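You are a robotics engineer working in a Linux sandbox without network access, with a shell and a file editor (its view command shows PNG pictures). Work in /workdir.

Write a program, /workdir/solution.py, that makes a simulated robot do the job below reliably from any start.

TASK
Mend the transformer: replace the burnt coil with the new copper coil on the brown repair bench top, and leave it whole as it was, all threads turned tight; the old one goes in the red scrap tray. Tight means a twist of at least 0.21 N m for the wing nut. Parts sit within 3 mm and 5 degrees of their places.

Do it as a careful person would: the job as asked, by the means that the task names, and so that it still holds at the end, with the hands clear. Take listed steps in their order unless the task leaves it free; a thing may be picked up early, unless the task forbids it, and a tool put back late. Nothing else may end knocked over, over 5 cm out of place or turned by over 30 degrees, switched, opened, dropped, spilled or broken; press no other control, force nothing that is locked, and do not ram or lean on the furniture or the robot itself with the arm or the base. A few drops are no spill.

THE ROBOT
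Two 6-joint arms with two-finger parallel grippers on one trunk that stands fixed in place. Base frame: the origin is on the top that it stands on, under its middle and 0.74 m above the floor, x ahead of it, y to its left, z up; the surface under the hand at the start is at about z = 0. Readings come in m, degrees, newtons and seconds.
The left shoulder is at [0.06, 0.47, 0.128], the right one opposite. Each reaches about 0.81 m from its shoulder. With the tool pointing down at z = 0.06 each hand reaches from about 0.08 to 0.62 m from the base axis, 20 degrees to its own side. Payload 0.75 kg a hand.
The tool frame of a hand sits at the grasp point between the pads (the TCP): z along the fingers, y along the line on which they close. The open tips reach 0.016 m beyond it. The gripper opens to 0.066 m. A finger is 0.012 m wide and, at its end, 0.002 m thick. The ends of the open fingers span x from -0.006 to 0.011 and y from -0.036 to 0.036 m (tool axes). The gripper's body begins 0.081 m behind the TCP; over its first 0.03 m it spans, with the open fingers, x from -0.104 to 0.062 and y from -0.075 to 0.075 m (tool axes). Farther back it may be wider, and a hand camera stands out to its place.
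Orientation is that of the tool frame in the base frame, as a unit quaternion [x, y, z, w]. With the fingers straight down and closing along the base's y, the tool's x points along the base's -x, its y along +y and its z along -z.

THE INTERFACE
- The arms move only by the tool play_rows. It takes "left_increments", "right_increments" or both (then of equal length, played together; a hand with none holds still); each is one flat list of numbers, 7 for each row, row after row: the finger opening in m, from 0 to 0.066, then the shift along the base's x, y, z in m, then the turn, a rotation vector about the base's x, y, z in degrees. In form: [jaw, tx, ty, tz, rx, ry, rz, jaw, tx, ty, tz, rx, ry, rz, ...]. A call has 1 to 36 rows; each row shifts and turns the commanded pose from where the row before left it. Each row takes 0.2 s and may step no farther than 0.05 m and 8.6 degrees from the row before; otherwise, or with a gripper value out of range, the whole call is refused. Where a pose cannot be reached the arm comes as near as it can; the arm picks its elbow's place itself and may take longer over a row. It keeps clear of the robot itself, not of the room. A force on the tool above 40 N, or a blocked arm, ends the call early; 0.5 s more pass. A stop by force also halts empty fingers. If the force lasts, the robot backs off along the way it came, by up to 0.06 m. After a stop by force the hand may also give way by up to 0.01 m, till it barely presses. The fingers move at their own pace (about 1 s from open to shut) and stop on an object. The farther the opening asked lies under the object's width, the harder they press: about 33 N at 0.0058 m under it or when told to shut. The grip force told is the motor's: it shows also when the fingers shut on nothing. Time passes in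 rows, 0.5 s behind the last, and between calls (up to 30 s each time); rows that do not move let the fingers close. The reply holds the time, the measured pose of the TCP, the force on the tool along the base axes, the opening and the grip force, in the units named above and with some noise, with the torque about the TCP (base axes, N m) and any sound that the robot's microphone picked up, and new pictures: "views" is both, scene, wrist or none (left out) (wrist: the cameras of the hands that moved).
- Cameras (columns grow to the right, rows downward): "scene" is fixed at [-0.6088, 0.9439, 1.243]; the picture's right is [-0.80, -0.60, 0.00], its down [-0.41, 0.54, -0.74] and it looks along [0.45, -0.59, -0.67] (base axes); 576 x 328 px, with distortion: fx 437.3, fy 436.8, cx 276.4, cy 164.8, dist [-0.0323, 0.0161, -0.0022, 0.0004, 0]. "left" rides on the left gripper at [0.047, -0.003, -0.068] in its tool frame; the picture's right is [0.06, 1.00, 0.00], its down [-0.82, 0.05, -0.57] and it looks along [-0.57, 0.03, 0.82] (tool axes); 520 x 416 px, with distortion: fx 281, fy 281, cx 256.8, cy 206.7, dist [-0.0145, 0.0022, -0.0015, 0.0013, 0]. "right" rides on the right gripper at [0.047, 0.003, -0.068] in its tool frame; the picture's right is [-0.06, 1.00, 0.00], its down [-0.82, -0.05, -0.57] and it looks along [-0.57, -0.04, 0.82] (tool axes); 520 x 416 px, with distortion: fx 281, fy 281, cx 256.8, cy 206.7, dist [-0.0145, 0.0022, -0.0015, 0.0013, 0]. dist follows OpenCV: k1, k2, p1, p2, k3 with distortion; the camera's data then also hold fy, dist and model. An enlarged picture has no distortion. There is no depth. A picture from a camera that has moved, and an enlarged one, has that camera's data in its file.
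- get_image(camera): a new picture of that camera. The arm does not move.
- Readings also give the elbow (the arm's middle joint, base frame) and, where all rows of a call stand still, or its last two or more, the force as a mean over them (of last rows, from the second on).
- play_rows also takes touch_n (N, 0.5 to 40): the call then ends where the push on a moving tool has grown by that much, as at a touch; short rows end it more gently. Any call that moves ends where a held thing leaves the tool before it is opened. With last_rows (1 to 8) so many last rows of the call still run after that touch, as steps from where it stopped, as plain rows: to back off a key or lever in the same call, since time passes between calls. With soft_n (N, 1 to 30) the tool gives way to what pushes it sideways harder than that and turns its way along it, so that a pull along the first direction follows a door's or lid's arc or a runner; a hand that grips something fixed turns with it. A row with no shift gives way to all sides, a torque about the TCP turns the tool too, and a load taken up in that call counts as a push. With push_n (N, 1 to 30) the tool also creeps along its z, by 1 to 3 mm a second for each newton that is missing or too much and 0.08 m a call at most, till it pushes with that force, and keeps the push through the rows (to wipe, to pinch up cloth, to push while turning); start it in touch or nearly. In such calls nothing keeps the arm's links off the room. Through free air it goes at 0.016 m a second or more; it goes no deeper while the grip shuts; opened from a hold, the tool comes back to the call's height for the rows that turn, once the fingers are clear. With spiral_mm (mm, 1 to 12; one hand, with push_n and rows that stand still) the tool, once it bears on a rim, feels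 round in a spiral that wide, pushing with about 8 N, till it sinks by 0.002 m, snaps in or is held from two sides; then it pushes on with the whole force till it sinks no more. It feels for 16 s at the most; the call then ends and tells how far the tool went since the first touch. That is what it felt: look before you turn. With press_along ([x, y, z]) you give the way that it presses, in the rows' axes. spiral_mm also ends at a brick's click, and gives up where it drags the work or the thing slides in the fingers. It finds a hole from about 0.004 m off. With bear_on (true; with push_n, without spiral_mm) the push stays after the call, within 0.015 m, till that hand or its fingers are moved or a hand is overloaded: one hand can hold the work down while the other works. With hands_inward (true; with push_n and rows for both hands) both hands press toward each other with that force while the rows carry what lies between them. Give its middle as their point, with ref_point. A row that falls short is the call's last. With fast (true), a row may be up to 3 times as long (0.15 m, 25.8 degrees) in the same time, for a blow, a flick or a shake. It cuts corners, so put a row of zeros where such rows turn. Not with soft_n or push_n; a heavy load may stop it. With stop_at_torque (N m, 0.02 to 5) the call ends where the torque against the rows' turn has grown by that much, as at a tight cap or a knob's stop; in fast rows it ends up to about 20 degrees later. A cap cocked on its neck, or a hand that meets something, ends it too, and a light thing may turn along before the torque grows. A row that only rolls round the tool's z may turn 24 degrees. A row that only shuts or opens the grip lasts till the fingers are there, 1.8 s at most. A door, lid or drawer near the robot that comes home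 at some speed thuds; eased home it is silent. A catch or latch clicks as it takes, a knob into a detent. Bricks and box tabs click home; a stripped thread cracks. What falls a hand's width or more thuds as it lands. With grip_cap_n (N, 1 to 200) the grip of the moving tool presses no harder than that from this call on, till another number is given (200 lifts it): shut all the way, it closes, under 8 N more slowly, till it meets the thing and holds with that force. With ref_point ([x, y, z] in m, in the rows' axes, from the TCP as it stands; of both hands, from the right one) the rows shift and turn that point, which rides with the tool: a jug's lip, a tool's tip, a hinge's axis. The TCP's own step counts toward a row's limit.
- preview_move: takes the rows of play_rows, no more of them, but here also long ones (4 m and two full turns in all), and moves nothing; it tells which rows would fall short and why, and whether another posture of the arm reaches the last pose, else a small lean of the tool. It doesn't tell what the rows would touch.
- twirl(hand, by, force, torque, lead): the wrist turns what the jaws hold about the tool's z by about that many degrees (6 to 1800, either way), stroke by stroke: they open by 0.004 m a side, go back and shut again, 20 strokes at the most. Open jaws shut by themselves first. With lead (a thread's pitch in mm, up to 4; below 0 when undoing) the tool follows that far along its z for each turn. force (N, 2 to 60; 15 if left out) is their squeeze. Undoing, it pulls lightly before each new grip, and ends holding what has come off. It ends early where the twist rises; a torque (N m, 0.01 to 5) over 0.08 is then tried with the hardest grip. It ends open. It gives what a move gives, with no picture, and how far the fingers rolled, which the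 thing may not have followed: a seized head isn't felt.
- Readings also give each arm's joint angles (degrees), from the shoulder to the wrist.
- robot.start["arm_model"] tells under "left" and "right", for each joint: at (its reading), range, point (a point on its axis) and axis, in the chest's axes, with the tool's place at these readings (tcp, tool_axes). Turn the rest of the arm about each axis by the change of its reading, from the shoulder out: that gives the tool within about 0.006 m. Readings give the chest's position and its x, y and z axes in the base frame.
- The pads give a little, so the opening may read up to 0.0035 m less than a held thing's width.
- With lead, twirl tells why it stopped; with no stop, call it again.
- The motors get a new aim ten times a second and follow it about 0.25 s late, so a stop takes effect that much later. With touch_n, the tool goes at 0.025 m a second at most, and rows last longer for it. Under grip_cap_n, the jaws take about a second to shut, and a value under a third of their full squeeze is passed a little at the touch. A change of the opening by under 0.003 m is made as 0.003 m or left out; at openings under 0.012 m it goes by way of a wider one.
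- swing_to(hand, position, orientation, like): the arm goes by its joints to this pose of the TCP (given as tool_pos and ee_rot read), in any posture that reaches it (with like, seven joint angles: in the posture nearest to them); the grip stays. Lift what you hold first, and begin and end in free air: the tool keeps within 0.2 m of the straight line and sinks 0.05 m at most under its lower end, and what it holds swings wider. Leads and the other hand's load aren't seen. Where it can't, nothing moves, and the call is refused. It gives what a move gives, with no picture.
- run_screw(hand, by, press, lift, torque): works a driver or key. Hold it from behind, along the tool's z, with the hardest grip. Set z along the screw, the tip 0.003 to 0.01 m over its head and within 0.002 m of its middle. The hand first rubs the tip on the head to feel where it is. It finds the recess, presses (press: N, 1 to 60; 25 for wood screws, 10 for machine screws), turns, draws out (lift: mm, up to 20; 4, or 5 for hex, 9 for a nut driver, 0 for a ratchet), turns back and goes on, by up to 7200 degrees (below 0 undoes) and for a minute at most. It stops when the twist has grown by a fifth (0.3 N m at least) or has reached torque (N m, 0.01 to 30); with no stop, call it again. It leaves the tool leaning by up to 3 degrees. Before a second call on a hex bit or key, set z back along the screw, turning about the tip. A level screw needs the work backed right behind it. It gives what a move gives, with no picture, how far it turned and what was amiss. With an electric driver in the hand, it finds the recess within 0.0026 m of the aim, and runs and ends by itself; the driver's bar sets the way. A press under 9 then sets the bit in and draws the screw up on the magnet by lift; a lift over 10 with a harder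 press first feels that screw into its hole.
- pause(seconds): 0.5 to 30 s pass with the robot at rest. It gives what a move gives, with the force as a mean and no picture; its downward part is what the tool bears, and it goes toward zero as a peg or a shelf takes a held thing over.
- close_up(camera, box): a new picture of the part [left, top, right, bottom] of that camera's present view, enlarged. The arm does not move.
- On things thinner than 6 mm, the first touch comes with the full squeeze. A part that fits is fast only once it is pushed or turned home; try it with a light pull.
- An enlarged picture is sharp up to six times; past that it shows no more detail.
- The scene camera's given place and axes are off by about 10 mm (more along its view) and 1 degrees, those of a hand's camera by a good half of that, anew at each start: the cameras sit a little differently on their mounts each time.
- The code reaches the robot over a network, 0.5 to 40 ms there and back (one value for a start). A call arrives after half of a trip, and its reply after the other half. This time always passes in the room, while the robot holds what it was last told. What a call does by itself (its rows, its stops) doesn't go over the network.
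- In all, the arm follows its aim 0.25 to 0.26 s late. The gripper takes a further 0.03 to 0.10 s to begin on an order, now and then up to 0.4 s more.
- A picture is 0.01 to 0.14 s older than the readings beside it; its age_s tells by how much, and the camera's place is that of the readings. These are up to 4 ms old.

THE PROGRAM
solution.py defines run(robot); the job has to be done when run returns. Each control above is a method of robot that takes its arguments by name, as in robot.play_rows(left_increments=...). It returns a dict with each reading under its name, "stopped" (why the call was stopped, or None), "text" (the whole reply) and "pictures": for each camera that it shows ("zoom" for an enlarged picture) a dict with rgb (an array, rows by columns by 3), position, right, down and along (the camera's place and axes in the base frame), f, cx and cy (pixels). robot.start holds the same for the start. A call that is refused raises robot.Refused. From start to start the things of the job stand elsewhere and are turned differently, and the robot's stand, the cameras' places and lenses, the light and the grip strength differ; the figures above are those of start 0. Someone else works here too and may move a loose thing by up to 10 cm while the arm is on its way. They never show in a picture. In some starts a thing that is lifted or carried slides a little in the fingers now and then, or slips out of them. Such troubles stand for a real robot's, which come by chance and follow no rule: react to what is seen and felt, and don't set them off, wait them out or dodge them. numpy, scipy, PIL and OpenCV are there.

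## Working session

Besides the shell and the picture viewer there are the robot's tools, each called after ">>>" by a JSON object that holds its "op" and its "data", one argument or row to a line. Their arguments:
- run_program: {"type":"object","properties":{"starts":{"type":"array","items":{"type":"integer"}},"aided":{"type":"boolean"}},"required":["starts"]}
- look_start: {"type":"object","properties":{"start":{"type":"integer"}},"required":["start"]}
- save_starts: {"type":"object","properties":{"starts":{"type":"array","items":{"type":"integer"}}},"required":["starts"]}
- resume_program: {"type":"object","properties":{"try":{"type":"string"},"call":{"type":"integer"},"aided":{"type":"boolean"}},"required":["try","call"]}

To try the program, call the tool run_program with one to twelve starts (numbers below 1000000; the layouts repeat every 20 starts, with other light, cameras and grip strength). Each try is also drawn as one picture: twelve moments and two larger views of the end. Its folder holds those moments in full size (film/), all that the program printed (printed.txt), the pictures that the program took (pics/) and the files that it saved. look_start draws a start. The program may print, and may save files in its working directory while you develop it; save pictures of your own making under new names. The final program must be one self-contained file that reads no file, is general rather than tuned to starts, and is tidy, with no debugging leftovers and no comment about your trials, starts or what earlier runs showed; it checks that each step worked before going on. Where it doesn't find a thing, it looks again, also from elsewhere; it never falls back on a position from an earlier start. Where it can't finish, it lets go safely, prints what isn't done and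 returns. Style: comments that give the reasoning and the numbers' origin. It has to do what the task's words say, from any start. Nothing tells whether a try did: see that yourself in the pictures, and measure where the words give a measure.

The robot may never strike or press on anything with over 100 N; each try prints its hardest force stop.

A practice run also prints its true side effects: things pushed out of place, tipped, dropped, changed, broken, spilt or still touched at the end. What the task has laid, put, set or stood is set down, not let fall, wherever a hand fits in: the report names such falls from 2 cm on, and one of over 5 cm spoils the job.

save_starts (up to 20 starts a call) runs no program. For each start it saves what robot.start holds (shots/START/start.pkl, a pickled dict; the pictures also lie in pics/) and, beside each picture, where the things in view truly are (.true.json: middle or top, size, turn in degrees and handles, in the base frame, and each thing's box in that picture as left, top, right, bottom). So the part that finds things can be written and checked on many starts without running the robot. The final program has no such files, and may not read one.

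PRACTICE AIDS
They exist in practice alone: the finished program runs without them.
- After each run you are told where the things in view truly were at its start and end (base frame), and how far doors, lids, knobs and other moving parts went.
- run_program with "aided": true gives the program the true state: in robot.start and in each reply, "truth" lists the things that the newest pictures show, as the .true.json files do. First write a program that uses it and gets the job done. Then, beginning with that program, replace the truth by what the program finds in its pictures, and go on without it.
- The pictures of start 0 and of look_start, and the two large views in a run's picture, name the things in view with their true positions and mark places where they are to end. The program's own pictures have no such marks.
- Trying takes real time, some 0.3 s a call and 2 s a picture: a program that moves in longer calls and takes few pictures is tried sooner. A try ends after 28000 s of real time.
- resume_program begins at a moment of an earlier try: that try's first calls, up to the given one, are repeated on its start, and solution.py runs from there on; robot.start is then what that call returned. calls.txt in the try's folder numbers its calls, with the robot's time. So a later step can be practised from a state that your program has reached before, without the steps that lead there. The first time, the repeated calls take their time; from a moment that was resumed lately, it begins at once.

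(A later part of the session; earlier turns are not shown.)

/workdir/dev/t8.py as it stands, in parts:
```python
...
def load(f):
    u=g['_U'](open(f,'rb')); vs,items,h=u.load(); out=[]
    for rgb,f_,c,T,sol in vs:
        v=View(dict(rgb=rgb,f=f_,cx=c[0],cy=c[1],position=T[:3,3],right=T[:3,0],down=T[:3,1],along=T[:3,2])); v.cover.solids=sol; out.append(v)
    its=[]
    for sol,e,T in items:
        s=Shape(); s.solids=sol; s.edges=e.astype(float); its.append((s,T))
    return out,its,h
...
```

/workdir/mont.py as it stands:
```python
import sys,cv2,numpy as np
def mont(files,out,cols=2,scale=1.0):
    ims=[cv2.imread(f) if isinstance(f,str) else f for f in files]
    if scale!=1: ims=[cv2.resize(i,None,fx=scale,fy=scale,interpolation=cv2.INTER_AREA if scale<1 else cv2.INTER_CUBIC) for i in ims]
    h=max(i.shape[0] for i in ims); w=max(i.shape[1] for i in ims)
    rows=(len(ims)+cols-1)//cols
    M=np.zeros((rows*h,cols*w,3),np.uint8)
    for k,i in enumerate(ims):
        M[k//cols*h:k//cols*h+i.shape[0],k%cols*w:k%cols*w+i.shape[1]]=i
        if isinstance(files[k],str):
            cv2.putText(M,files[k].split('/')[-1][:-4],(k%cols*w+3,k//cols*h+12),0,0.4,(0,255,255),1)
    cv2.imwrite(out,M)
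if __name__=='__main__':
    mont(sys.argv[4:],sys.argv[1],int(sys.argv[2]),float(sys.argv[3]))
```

>>> {"op": "run_program", "data": {
  "starts": [3,11,13,15,16,17,18,19],
  "aided": true
}}

```text
start 3: the program ran to its end; ended at 128 s after 58 calls; force stops 0; side effects: none; picture: runs/030_start3/film.png
truly, at the start (base frame, m): copper coil middle [0.155, 0.015, 0.056], turned -90.0 degrees; copper coil middle [0.052, -0.159, 0.03], turned -130.0 degrees; copper coil middle [0.155, -0.095, 0.056], turned -90.0 degrees; laminated bar middle [0.155, -0.04, 0.088], turned -90.0 degrees; clamp channel middle [0.155, -0.04, 0.093], turned -90.0 degrees; wing nut middle [0.155, 0.046, 0.107], turned -90.0 degrees; wing nut middle [0.155, -0.126, 0.107], turned -90.0 degrees; burnt coil middle [0.155, -0.04, 0.056], turned -90.0 degrees; red scrap tray top [0.185, 0.235, 0.004], turned -90.0 degrees; leaflet middle [0.406, -0.135, 0.133], turned -106.0 degrees; red scrap tray middle [0.185, 0.235, 0.015], turned -90.0 degrees; transformer core middle [0.155, -0.04, 0.057], turned -90.0 degrees
truly, at the end (base frame, m): copper coil middle [0.155, 0.015, 0.056], turned -90.0 degrees; copper coil middle [0.052, -0.159, 0.03], turned -130.0 degrees; copper coil middle [0.155, -0.095, 0.056], turned -90.0 degrees; clamp channel middle [0.155, -0.04, 0.093], turned -90.0 degrees; wing nut middle [0.155, 0.046, 0.107], turned -90.0 degrees; wing nut middle [0.155, -0.126, 0.107], turned -90.0 degrees; burnt coil middle [0.155, -0.04, 0.056], turned -90.0 degrees; red scrap tray top [0.185, 0.235, 0.004], turned -90.0 degrees; red scrap tray middle [0.185, 0.235, 0.015], turned -90.0 degrees; yellow wound tooth middle [-0.115, -0.3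, 0.034], turned -84.0 degrees; transformer core middle [0.155, -0.04, 0.057], turned -90.0 degrees

start 11: the program ran to its end; ended at 128 s after 59 calls; force stops 0; side effects: none; picture: runs/030_start11/film.png
truly, at the start (base frame, m): copper coil middle [0.155, 0.015, 0.056], turned -90.0 degrees; copper coil middle [-0.037, -0.133, 0.03], turned 14.0 degrees; copper coil middle [0.155, -0.095, 0.056], turned -90.0 degrees; laminated bar middle [0.155, -0.04, 0.088], turned -90.0 degrees; clamp channel middle [0.155, -0.04, 0.093], turned -90.0 degrees; wing nut middle [0.155, 0.046, 0.107], turned -90.0 degrees; wing nut middle [0.155, -0.126, 0.107], turned -90.0 degrees; burnt coil middle [0.155, -0.04, 0.056], turned -90.0 degrees; red scrap tray top [0.185, 0.235, 0.004], turned -90.0 degrees; leaflet middle [0.353, -0.127, 0.133], turned -100.0 degrees; red scrap tray middle [0.185, 0.235, 0.015], turned -90.0 degrees; transformer core middle [0.155, -0.04, 0.057], turned -90.0 degrees
truly, at the end (base frame, m): copper coil middle [0.155, 0.015, 0.056], turned -90.0 degrees; copper coil middle [-0.037, -0.133, 0.03], turned 14.0 degrees; copper coil middle [0.155, -0.095, 0.056], turned -90.0 degrees; clamp channel middle [0.155, -0.04, 0.093], turned -90.0 degrees; wing nut middle [0.155, 0.046, 0.107], turned -90.0 degrees; wing nut middle [0.155, -0.126, 0.107], turned -90.0 degrees; burnt coil middle [0.155, -0.04, 0.056], turned -90.0 degrees; red scrap tray top [0.185, 0.235, 0.004], turned -90.0 degrees; red scrap tray middle [0.185, 0.235, 0.015], turned -90.0 degrees; yellow wound tooth middle [-0.115, -0.3, 0.034], turned -84.0 degrees; transformer core middle [0.155, -0.04, 0.057], turned -90.0 degrees

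start 13: the program ran to its end; ended at 127 s after 58 calls; force stops 0; side effects: none; picture: runs/030_start13/film.png
truly, at the start (base frame, m): copper coil middle [0.155, 0.015, 0.056], turned -90.0 degrees; copper coil middle [0.08, -0.201, 0.03], turned -7.0 degrees; copper coil middle [0.155, -0.095, 0.056], turned -90.0 degrees; clamp channel middle [0.155, -0.04, 0.093], turned -90.0 degrees; wing nut middle [0.155, 0.046, 0.107], turned -90.0 degrees; wing nut middle [0.155, -0.126, 0.107], turned -90.0 degrees; burnt coil middle [0.155, -0.04, 0.056], turned -90.0 degrees; red scrap tray top [0.185, 0.235, 0.004], turned -90.0 degrees; leaflet middle [0.398, -0.097, 0.133], turned -96.0 degrees; transformer core middle [0.155, -0.04, 0.057], turned -90.0 degrees; red scrap tray middle [0.185, 0.235, 0.015], turned -90.0 degrees
truly, at the end (base frame, m): copper coil middle [0.155, 0.015, 0.056], turned -90.0 degrees; copper coil middle [0.08, -0.201, 0.03], turned -7.0 degrees; copper coil middle [0.155, -0.095, 0.056], turned -90.0 degrees; clamp channel middle [0.155, -0.04, 0.093], turned -90.0 degrees; wing nut middle [0.155, 0.046, 0.107], turned -90.0 degrees; wing nut middle [0.155, -0.126, 0.107], turned -90.0 degrees; burnt coil middle [0.155, -0.04, 0.056], turned -90.0 degrees; red scrap tray top [0.185, 0.235, 0.004], turned -90.0 degrees; red scrap tray middle [0.185, 0.235, 0.015], turned -90.0 degrees; yellow wound tooth middle [-0.115, -0.3, 0.034], turned -84.0 degrees; transformer core middle [0.155, -0.04, 0.057], turned -90.0 degrees

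start 15: the program ran to its end; ended at 128 s after 58 calls; force stops 0; side effects: none; picture: runs/030_start15/film.png
truly, at the start (base frame, m): copper coil middle [0.105, 0.015, 0.056], turned -90.0 degrees; copper coil middle [0.103, -0.25, 0.03], turned -10.0 degrees; copper coil middle [0.105, -0.095, 0.056], turned -90.0 degrees; clamp channel middle [0.105, -0.04, 0.093], turned -90.0 degrees; wing nut middle [0.105, 0.046, 0.107], turned -90.0 degrees; wing nut middle [0.105, -0.126, 0.107], turned -90.0 degrees; burnt coil middle [0.105, -0.04, 0.056], turned -90.0 degrees; red scrap tray top [0.135, 0.235, 0.004], turned -90.0 degrees; leaflet middle [0.357, -0.127, 0.133], turned -92.0 degrees; red scrap tray middle [0.135, 0.235, 0.015], turned -90.0 degrees; transformer core middle [0.105, -0.04, 0.057], turned -90.0 degrees
truly, at the end (base frame, m): copper coil middle [0.105, 0.015, 0.056], turned -90.0 degrees; copper coil middle [0.103, -0.25, 0.03], turned -10.0 degrees; copper coil middle [0.105, -0.095, 0.056], turned -90.0 degrees; clamp channel middle [0.105, -0.04, 0.093], turned -90.0 degrees; wing nut middle [0.105, 0.046, 0.107], turned -90.0 degrees; wing nut middle [0.105, -0.126, 0.107], turned -90.0 degrees; burnt coil middle [0.105, -0.04, 0.056], turned -90.0 degrees; red scrap tray top [0.135, 0.235, 0.004], turned -90.0 degrees; red scrap tray middle [0.135, 0.235, 0.015], turned -90.0 degrees; yellow wound tooth middle [-0.165, -0.3, 0.034], turned -84.0 degrees; transformer core middle [0.105, -0.04, 0.057], turned -90.0 degrees

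start 16: the program ran to its end; ended at 130 s after 59 calls; force stops 0; side effects: none; picture: runs/030_start16/film.png
truly, at the start (base frame, m): copper coil middle [0.105, -0.035, 0.056], turned -90.0 degrees; copper coil middle [0.004, -0.237, 0.03], turned -86.0 degrees; copper coil middle [0.105, -0.145, 0.056], turned -90.0 degrees; clamp channel middle [0.105, -0.09, 0.093], turned -90.0 degrees; wing nut middle [0.105, -0.004, 0.107], turned -90.0 degrees; wing nut middle [0.105, -0.176, 0.107], turned -90.0 degrees; burnt coil middle [0.105, -0.09, 0.056], turned -90.0 degrees; red scrap tray top [0.135, 0.185, 0.004], turned -90.0 degrees; leaflet middle [0.307, -0.207, 0.133], turned -95.0 degrees; transformer core middle [0.105, -0.09, 0.057], turned -90.0 degrees
truly, at the end (base frame, m): copper coil middle [0.105, -0.035, 0.056], turned -90.0 degrees; copper coil middle [0.004, -0.237, 0.03], turned -86.0 degrees; copper coil middle [0.105, -0.145, 0.056], turned -90.0 degrees; laminated bar middle [0.105, -0.09, 0.088], turned -90.0 degrees; clamp channel middle [0.105, -0.09, 0.093], turned -90.0 degrees; wing nut middle [0.105, -0.004, 0.107], turned -90.0 degrees; wing nut middle [0.105, -0.176, 0.107], turned -90.0 degrees; burnt coil middle [0.105, -0.09, 0.056], turned -90.0 degrees; red scrap tray top [0.135, 0.185, 0.004], turned -90.0 degrees; red scrap tray middle [0.135, 0.185, 0.015], turned -90.0 degrees; yellow wound tooth middle [-0.165, -0.35, 0.034], turned -84.0 degrees; transformer core middle [0.105, -0.09, 0.057], turned -90.0 degrees

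start 17: the program ran to its end; ended at 126 s after 59 calls; force stops 0; side effects: none; picture: runs/030_start17/film.png
truly, at the start (base frame, m): copper coil middle [0.205, 0.015, 0.056], turned -90.0 degrees; copper coil middle [0.189, -0.233, 0.03], turned -156.0 degrees; copper coil middle [0.205, -0.095, 0.056], turned -90.0 degrees; laminated bar middle [0.205, -0.04, 0.088], turned -90.0 degrees; clamp channel middle [0.205, -0.04, 0.093], turned -90.0 degrees; wing nut middle [0.205, 0.046, 0.107], turned -90.0 degrees; wing nut middle [0.205, -0.126, 0.107], turned -90.0 degrees; burnt coil middle [0.205, -0.04, 0.056], turned -90.0 degrees; red scrap tray top [0.235, 0.235, 0.004], turned -90.0 degrees; leaflet middle [0.466, 0.028, 0.133], turned -99.0 degrees; transformer core middle [0.205, -0.04, 0.057], turned -90.0 degrees; red scrap tray middle [0.235, 0.235, 0.015], turned -90.0 degrees
truly, at the end (base frame, m): copper coil middle [0.205, 0.015, 0.056], turned -90.0 degrees; copper coil middle [0.189, -0.233, 0.03], turned -156.0 degrees; copper coil middle [0.205, -0.095, 0.056], turned -90.0 degrees; laminated bar middle [0.205, -0.04, 0.088], turned -90.0 degrees; clamp channel middle [0.205, -0.04, 0.093], turned -90.0 degrees; wing nut middle [0.205, -0.126, 0.107], turned -90.0 degrees; burnt coil middle [0.205, -0.04, 0.056], turned -90.0 degrees; red scrap tray middle [0.235, 0.235, 0.015], turned -90.0 degrees; yellow wound tooth middle [-0.065, -0.3, 0.034], turned -84.0 degrees; transformer core middle [0.205, -0.04, 0.057], turned -90.0 degrees; leaflet middle [0.466, 0.028, 0.133], turned -99.0 degrees

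start 18: the program ran to its end; ended at 129 s after 59 calls; force stops 0; side effects: none; picture: runs/030_start18/film.png
truly, at the start (base frame, m): copper coil middle [0.205, -0.035, 0.056], turned -90.0 degrees; copper coil middle [-0.026, -0.24, 0.03], turned 18.0 degrees; copper coil middle [0.205, -0.145, 0.056], turned -90.0 degrees; laminated bar middle [0.205, -0.09, 0.088], turned -90.0 degrees; clamp channel middle [0.205, -0.09, 0.093], turned -90.0 degrees; wing nut middle [0.205, -0.004, 0.107], turned -90.0 degrees; wing nut middle [0.205, -0.176, 0.107], turned -90.0 degrees; burnt coil middle [0.205, -0.09, 0.056], turned -90.0 degrees; red scrap tray top [0.235, 0.185, 0.004], turned -90.0 degrees; transformer core middle [0.205, -0.09, 0.057], turned -90.0 degrees; leaflet middle [0.468, -0.118, 0.133], turned -96.0 degrees; red scrap tray middle [0.235, 0.185, 0.015], turned -90.0 degrees
truly, at the end (base frame, m): copper coil middle [0.205, -0.035, 0.056], turned -90.0 degrees; copper coil middle [-0.026, -0.24, 0.03], turned 18.0 degrees; copper coil middle [0.205, -0.145, 0.056], turned -90.0 degrees; laminated bar middle [0.205, -0.09, 0.088], turned -90.0 degrees; clamp channel middle [0.205, -0.09, 0.093], turned -90.0 degrees; wing nut middle [0.205, -0.004, 0.107], turned -90.0 degrees; wing nut middle [0.205, -0.176, 0.107], turned -90.0 degrees; burnt coil middle [0.205, -0.09, 0.056], turned -90.0 degrees; red scrap tray top [0.235, 0.185, 0.004], turned -90.0 degrees; red scrap tray middle [0.235, 0.185, 0.015], turned -90.0 degrees; yellow wound tooth middle [-0.065, -0.35, 0.034], turned -84.0 degrees; transformer core middle [0.205, -0.09, 0.057], turned -90.0 degrees

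start 19: the program ran to its end; ended at 129 s after 59 calls; force stops 0; side effects: none; picture: runs/030_start19/film.png
truly, at the start (base frame, m): copper coil middle [0.105, 0.015, 0.056], turned -90.0 degrees; copper coil middle [0.04, -0.221, 0.03], turned -54.0 degrees; copper coil middle [0.105, -0.095, 0.056], turned -90.0 degrees; laminated bar middle [0.105, -0.04, 0.088], turned -90.0 degrees; clamp channel middle [0.105, -0.04, 0.093], turned -90.0 degrees; wing nut middle [0.105, 0.046, 0.107], turned -90.0 degrees; wing nut middle [0.105, -0.126, 0.107], turned -90.0 degrees; burnt coil middle [0.105, -0.04, 0.056], turned -90.0 degrees; red scrap tray top [0.135, 0.235, 0.004], turned -90.0 degrees; leaflet middle [0.276, -0.168, 0.133], turned -93.0 degrees; red scrap tray middle [0.135, 0.235, 0.015], turned -90.0 degrees; transformer core middle [0.105, -0.04, 0.057], turned -90.0 degrees
truly, at the end (base frame, m): copper coil middle [0.105, 0.015, 0.056], turned -90.0 degrees; copper coil middle [0.04, -0.221, 0.03], turned -54.0 degrees; copper coil middle [0.105, -0.095, 0.056], turned -90.0 degrees; clamp channel middle [0.105, -0.04, 0.093], turned -90.0 degrees; wing nut middle [0.105, -0.126, 0.107], turned -90.0 degrees; burnt coil middle [0.105, -0.04, 0.056], turned -90.0 degrees; red scrap tray top [0.135, 0.235, 0.004], turned -90.0 degrees; red scrap tray middle [0.135, 0.235, 0.015], turned -90.0 degrees; yellow wound tooth middle [-0.165, -0.3, 0.034], turned -84.0 degrees; transformer core middle [0.105, -0.04, 0.057], turned -90.0 degrees; leaflet middle [0.276, -0.168, 0.133], turned -93.0 degrees
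```

```bash
cd /workdir; grep -h "mount" runs/030*/notes.txt | cut -c1-120; ls runs/0{28,29,30}*/survey.pkl | wc -l; python3 - <<'EOF'
import sys; sys.path.insert(0,'/workdir')
import pickle,glob
from mont import mont
ims=[]
for f in sorted(glob.glob('runs/0*/survey.pkl'),key=lambda f:int(f.split('start')[1].split('/')[0])):
    d=pickle.load(open(f,'rb')); ims+=[v['rgb'][:,:,::-1] for v in d['first']]
mont(ims,'/tmp/m.png',8,0.48)
print(d['truth']['red scrap tray'],d['truth']['yellow wound tooth'])
EOF
```

```text
[13 18] mount 0.9755868108578061 pose 0.7098776527100205 [-9.1  17.47  1.14  0.05  6.6   3.11]
[39 79] mount 0.9571762182315725 pose 0.7371293707007056 [-10.05  -9.25  -2.55  -1.14  -1.46   3.64]
[12 16] mount 0.953571234946811 pose 0.7228185604414117 [-0.4   9.4  -3.92  1.23  0.21  0.48]
[38 77] mount 0.9648454005227164 pose 0.7243965086483668 [-12.59   2.48  -1.92   2.4    2.05  -2.17]
[12 16] mount 0.8874886142948434 pose 0.6465472003477626 [-4.47  2.81  0.07 -0.87 -0.99  1.39]
[38 78] mount 0.8973785362869295 pose 0.7302168928689283 [-0.76 -3.56 -3.47 -0.85  1.93  0.98]
[13 19] mount 0.949623520130105 pose 0.7038539558360204 [-8.41  2.18 -0.95 -1.01 -0.57  2.7 ]
[39 80] mount 0.9106626171842268 pose 0.7338897492769894 [ 2.98 -0.71 -3.7   0.04 -1.36 -2.94]
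[13 17] mount 0.9759399981625008 pose 0.7742973464493597 [ 0.26  3.89 -3.07  1.27 -3.1   0.72]
[39 77] mount 0.9655133426729537 pose 0.7139395291606346 [-0.02  1.39 -2.86  0.59  1.48 -4.45]
[13 18] mount 0.9696153477473439 pose 0.7279873802694437 [ 0.09  9.78 -2.42  1.73 -1.11  0.38]
[39 79] mount 0.9457199562028892 pose 0.720292873831524 [-4.16 -1.2   0.73  0.63  1.25 -2.37]
[13 18] mount 0.9364177055082012 pose 0.7239523768367858 [-1.67  3.01 -4.81  0.42 -2.6  -2.72]
[39 79] mount 0.8964274644013753 pose 0.7662868409277065 [ 7.22  1.66 -1.5   0.13 -1.23  0.52]
[12 16] mount 0.969935439290156 pose 0.746985559927282 [-7.93  2.04 -5.32 -0.66 -0.14  3.23]
[38 77] mount 0.953639670124123 pose 0.783807218618007 [ 1.1  -1.23 -2.21 -0.99 -2.25  1.26]
20
{'name': 'red scrap tray', 'centre': [0.135, 0.235, 0.015], 'size': [0.15, 0.12, 0.03], 'yaw': -90.0, 'tilt': 0, 'foot_top_z': [0.0, 0.03]} {'name': 'yellow wound tooth', 'centre': [-0.165, -0.3, 0.034], 'size': [0.039, 0.038, 0.068], 'yaw': -84.0, 'tilt': 0, 'foot_top_z': [0.0, 0.068]}
```

View /tmp/m.png

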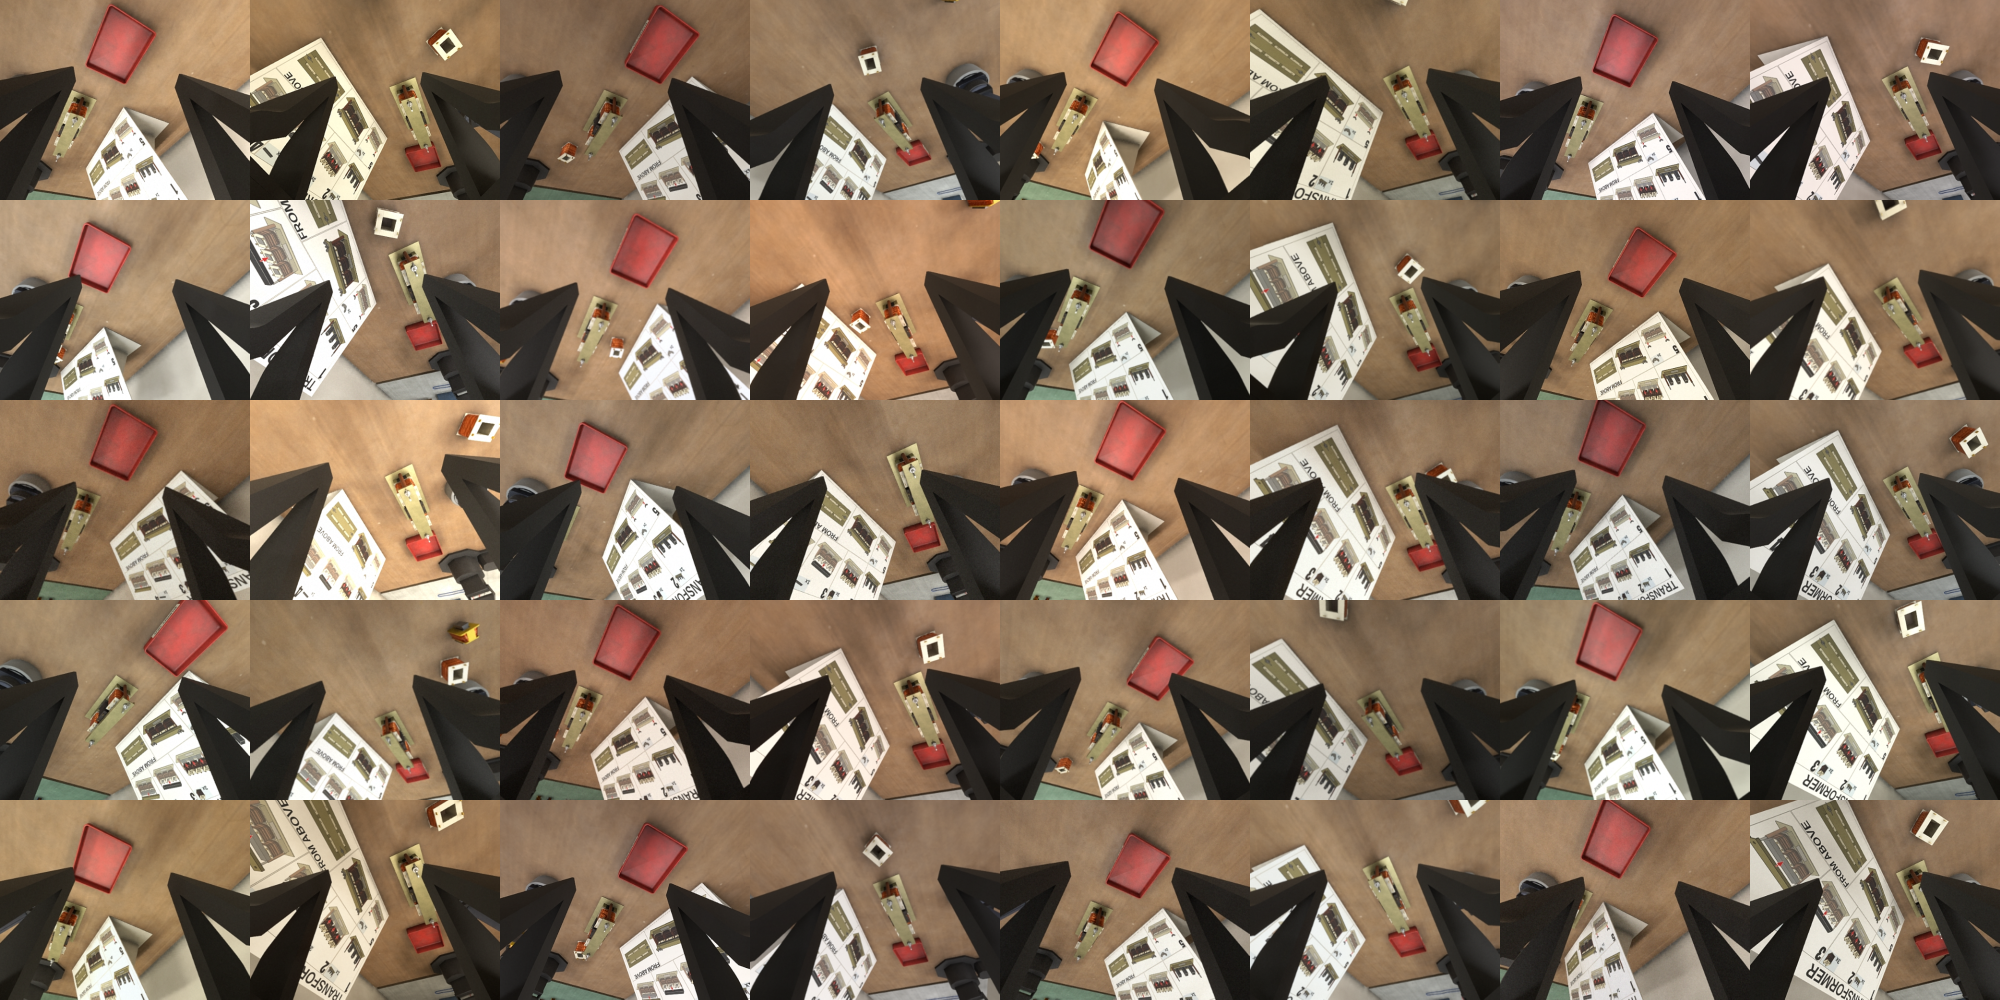

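```bash
cd /workdir && cat mk.sh && wc -l dev/*.py && cat dev/p1_motion.py
```

```text
cat dev/p1_motion.py dev/p2_vision.py dev/p3_parts.py $(ls dev/p4*.py dev/p5*.py 2>/dev/null) dev/devhead.py dev/exp.py > solution.py
   10 dev/a1.py
   21 dev/a2.py
   22 dev/a3.py
   47 dev/devhead.py
   37 dev/exp.py
   37 dev/exp_job.py
   43 dev/exp_job2.py
   33 dev/kin0.py
   19 dev/kin1.py
   14 dev/kin2.py
   21 dev/kin3.py
   15 dev/logwrap.py
   28 dev/model0.py
  252 dev/p1_motion.py
  271 dev/p2_vision.py
   76 dev/p3_parts.py
  243 dev/p4_cell.py
  297 dev/p5_job.py
    5 dev/s1.py
   20 dev/t1.py
   19 dev/t10.py
   29 dev/t2.py
   19 dev/t3.py
   22 dev/t4.py
   24 dev/t5.py
   76 dev/t6.py
   14 dev/t7.py
   18 dev/t8.py
   15 dev/t9.py
   12 dev/util.py
 1759 total
import numpy as np
import cv2
from scipy.spatial import ConvexHull
from scipy.spatial.transform import Rotation as Rot

MM = 0.001
DEG = np.pi / 180
OPEN = 0.066
ROW_UNITS = np.array([1, 1, 1, DEG, DEG, DEG])


class Failed(Exception):
    """A step could not be made to work."""


# ---------------------------------------------------------------- poses

def rot(v):
    return cv2.Rodrigues(np.asarray(v, float).reshape(3))[0]


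def rotvec(R):
    return Rot.from_matrix(R[:3, :3]).as_rotvec()


def pose(p=(0, 0, 0), R=None):
    T = np.eye(4)
    T[:3, 3] = p
    if R is not None:
        T[:3, :3] = R[:3, :3]
    return T


def inv(T):
    return pose(-T[:3, :3].T @ T[:3, 3], T[:3, :3].T)


def apply(T, P):
    return np.asarray(P, float) @ T[:3, :3].T + T[:3, 3]


def rz(a):
    return rot([0, 0, a])


def yaw_of(T):
    return np.arctan2(T[1, 0], T[0, 0])


def wrap(a, period=2 * np.pi):
    return (a + period / 2) % period - period / 2


def shifted(T, d):
    return pose(T[:3, 3] + d, T)


def gap(A, B):
    """Shift and turn, along the base axes, that lead from pose A to pose B."""
    return np.r_[B[:3, 3] - A[:3, 3], rotvec(B[:3, :3] @ A[:3, :3].T)]


def moved(T, d):
    return pose(T[:3, 3] + d[:3], rot(d[3:]) @ T[:3, :3])


def down(p, heading):
    """Tool pointing down at p; its camera looks along the given heading."""
    return pose(p, rz(heading) @ np.diag([-1.0, 1.0, -1.0]))


# ---------------------------------------------------------------- arms

class Arm:
    JOINTS = [0, 1, 3, 4, 5, 6]
    EDGES = np.array([[-0.15, -0.4, -0.8, -0.2, -0.25, -0.22], [0.15, 0.15, 0.1, 0.2, 0.25, 0.22]]) * DEG
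    STIFFNESS = np.array([80.0, 80.0, 80.0, 11.0, 11.0, 11.0])

    def __init__(self, cell, side):
        self.cell, self.side = cell, side
        start = cell.robot.start
        model = start['arm_model'][side]
        chest = np.array(start['chest position'])
        self.q_at = np.radians(model['at'])[self.JOINTS]
        self.limits = np.radians(model['range'])[self.JOINTS]
        self.points = np.array(model['point'])[self.JOINTS] + chest
        axes = np.array(model['axis'])[self.JOINTS]
        self.axes = axes / np.linalg.norm(axes, axis=1)[:, None]
        self.tool_at = pose(np.array(model['tcp']) + chest,
                            Rot.from_matrix(np.array(model['tool_axes']).T).as_matrix())
        self.shoulder = self.points[1]
        self.jaw, self.weight = OPEN, 0.0
        self.read(start)
        self.command, self.learned = self.T, np.zeros((2, 6))

    def chain(self, q):
        """Tool pose and Jacobian at the joint angles q."""
        T = np.eye(4)
        points, axes = np.empty((6, 3)), np.empty((6, 3))
        for j in range(6):
            points[j], axes[j] = apply(T, self.points[j]), T[:3, :3] @ self.axes[j]
            R = rot(self.axes[j] * (q[j] - self.q_at[j]))
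            T = T @ pose(self.points[j] - R @ self.points[j], R)
        T = T @ self.tool_at
        return T, np.vstack([np.cross(axes, T[:3, 3] - points).T, axes.T])

    def fk(self, q):
        return self.chain(q)[0]

    def ik(self, T, q):
        q = q.copy()
        for _ in range(40):
            now, J = self.chain(q)
            e = gap(now, T)
            if np.abs(e).max() < 1e-6:
                break
            step = np.linalg.solve(J.T @ J + 1e-5 * np.eye(6), J.T @ e)
            q += step * min(1.0, 0.3 / np.abs(step).max())
        return q

    def read(self, reply):
        s = self.side
        q = np.radians(reply[s + '_joint angles'])[self.JOINTS]
        told = pose(reply[s + '_tool_pos'], Rot.from_quat(reply[s + '_ee_rot']).as_matrix())
        T, J = self.chain(q)
        w = np.r_[[1 / (0.1 * MM)] * 3, [1 / (0.12 * DEG)] * 3]
        A = np.vstack([J * w[:, None], np.eye(6) / (0.1 * DEG)])
        self.q = q + np.linalg.lstsq(A, np.r_[gap(T, told) * w, np.zeros(6)], rcond=None)[0]
        self.T = self.fk(self.q)
        self.force = np.array(reply.get(s + '_mean force', reply[s + '_wrist_force']))
        self.torque = np.array(reply[s + '_torque'])
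        self.width = reply[s + '_grip_width']
        self.squeeze = reply[s + '_gripper_force']

    def rows(self, rows, **options):
        """Play rows of (opening, shift, turn in radians) and keep track of the commanded pose."""
        flat, wanted, command = [], self.command, self.command
        for row in rows:
            # Steps count in tenths of a millimetre; what is rounded off one is made up in the next.
            wanted = moved(wanted, row[1:])
            step = (gap(command, wanted) / ROW_UNITS).round(4)
            command = moved(command, step * ROW_UNITS)
            flat += [float(row[0]), *step.tolist()]
        reply = self.cell.call('play_rows', **{self.side + '_increments': flat}, **options)
        self.jaw, self.command = rows[-1][0], command
        if reply['stopped']:
            self.sync()
        return reply['stopped']

    def sync(self):
        """Rows only shift the commanded pose. A swing to where the arm is sets it outright."""
        T = self.led(self.q, 0)
        try:
            self.cell.call('swing_to', hand=self.side, position=T[:3, 3].tolist(),
                           orientation=Rot.from_matrix(T[:3, :3]).as_quat().tolist(),
                           like=np.insert(np.degrees(self.q), 2, 0).tolist())
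        except self.cell.robot.Refused:
            T = self.T
        self.command = T

    def polar(self, T):
        """Azimuth and distance from the shoulder, and the wrist's twist away from that azimuth."""
        dx, dy = T[:2, 3] - self.shoulder[:2]
        azimuth = np.arctan2(dy, dx)
        return azimuth, np.hypot(dx, dy), wrap(np.arctan2(-T[0, 1], T[1, 1]) - azimuth)

    def stretch(self, T):
        """Distance from the shoulder to the wrist."""
        return np.linalg.norm(apply(T @ inv(self.tool_at), self.points[4]) - self.shoulder)

    def led(self, q, way):
        """The pose to command so that the joints go to q (way: -1 or 1) or stay there (way: 0)."""
        T, J = self.chain(q)
        low, high = self.EDGES + self.learned
        low[1] -= 3.9 * DEG * self.polar(T)[1]
        return self.fk(q + (low + high) / 2 + way * (high - low) / 2 + self.weight * J[2] / self.STIFFNESS)

    def aim(self, poses, **options):
        """Command these poses in turn, within the limits for a row (0.05 m, 8.6 degrees)."""
        rows = []
        for a, b in zip([self.command] + poses, poses):
            d = gap(a, b)
            n = 1 + int(max(np.linalg.norm(d[:3]) / 0.049, np.linalg.norm(d[3:]) / (8.5 * DEG)))
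            rows += [np.r_[self.jaw, d / n]] * n
        for k in range(0, len(rows), 36):
            stopped = self.rows(rows[k:k + 36], **options)
            if stopped:
                return stopped
        return None

    def roll_rows(self, angle, step, jaw):
        """Rows that turn the last joint alone; a positive angle is counter-clockwise from above."""
        n = 1 + int(abs(angle) / step)
        return [np.r_[jaw, 0, 0, 0, -self.command[:3, 2] * angle / n]] * n

    def track(self, path, **options):
        """Lead the joints through path, one band ahead of them, and leave the aim where they end."""
        poses, way, last = [], np.zeros(6), self.q
        for q in path:
            way = np.clip(way + (q - last) / (0.15 * DEG), -1, 1)
            poses.append(self.led(q, way))
            last = q
        return self.aim(poses + [poses[-1], poses[-1], self.led(last, 0)], **options)

    def go(self, *stations, step=0.025, **options):
        """Straight lines through the given readings."""
        path, T = [self.q], self.T
        for station in stations:
            d = gap(T, station)
            n = int(max(1, np.ceil(np.linalg.norm(d[:3]) / step), np.ceil(np.linalg.norm(d[3:]) / (6 * DEG))))
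            for k in range(1, n + 1):
                path.append(self.ik(moved(T, d * k / n), path[-1]))
            T = station
        return self.track(path[1:], **options)

    def dip(self, depth, rows=1, **options):
        """Down (or up) by the shoulder alone. Returns how far the tool went."""
        start = self.T[2, 3]
        turn = np.eye(6)[1] * -depth / self.chain(self.q)[1][2, 1]
        self.track([self.q + turn * (k + 1) / rows for k in range(rows)], **options)
        return start - self.T[2, 3]

    def relax(self):
        return self.aim([self.led(self.q, 0)])

    def settle(self, T, tol=0.3 * MM, tol_z=1.5 * MM, tilt=1 * DEG, yaw=1 * DEG, tries=16, point=(0, 0, 0)):
        w = 1 / np.r_[tol, tol, tol_z, tilt, tilt, yaw]
        goal = T @ pose(point)
        for k in range(tries):
            now, J = self.chain(self.q)
            e = gap(now @ pose(point), goal) * w
            if np.hypot(*e[:2]) < 1 and np.abs(e[2:]).max() < 1:
                return k
            J[:3] += np.cross(J[3:].T, now[:3, :3] @ point).T
            A = J * w[:, None]
            best = None
            for mask in range(1, 64):
                use = [j for j in range(6) if mask >> j & 1]
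                dq = np.zeros(6)
                dq[use] = np.linalg.lstsq(A[:, use], e, rcond=None)[0]
                risk = (0.08 * DEG + 0.15 * np.abs(dq[use])) * np.linalg.norm(A[:, use], axis=0)
                cost = np.sum((e - A @ dq) ** 2) + 0.3 * np.sum(risk ** 2)
                if best is None or cost < best[0]:
                    best = cost, dq
            dq = np.clip(best[1], -2 * DEG, 2 * DEG)
            way, before = np.sign(dq), self.q
            self.aim([self.led(before + dq, way)] * 3 + [self.led(before + dq, 0)])
            got = self.q - before
            lesson = 0.4 * (dq - got) + 0.03 * DEG * way * (got * way < 0.25 * np.abs(dq))
            most = np.array([0.6, 1.5, 1.2, 0.6, 1.0, 0.6]) * DEG
            self.learned = np.clip(0.97 * self.learned + lesson * [way <= 0, way >= 0], -most, most)
        return -1
```

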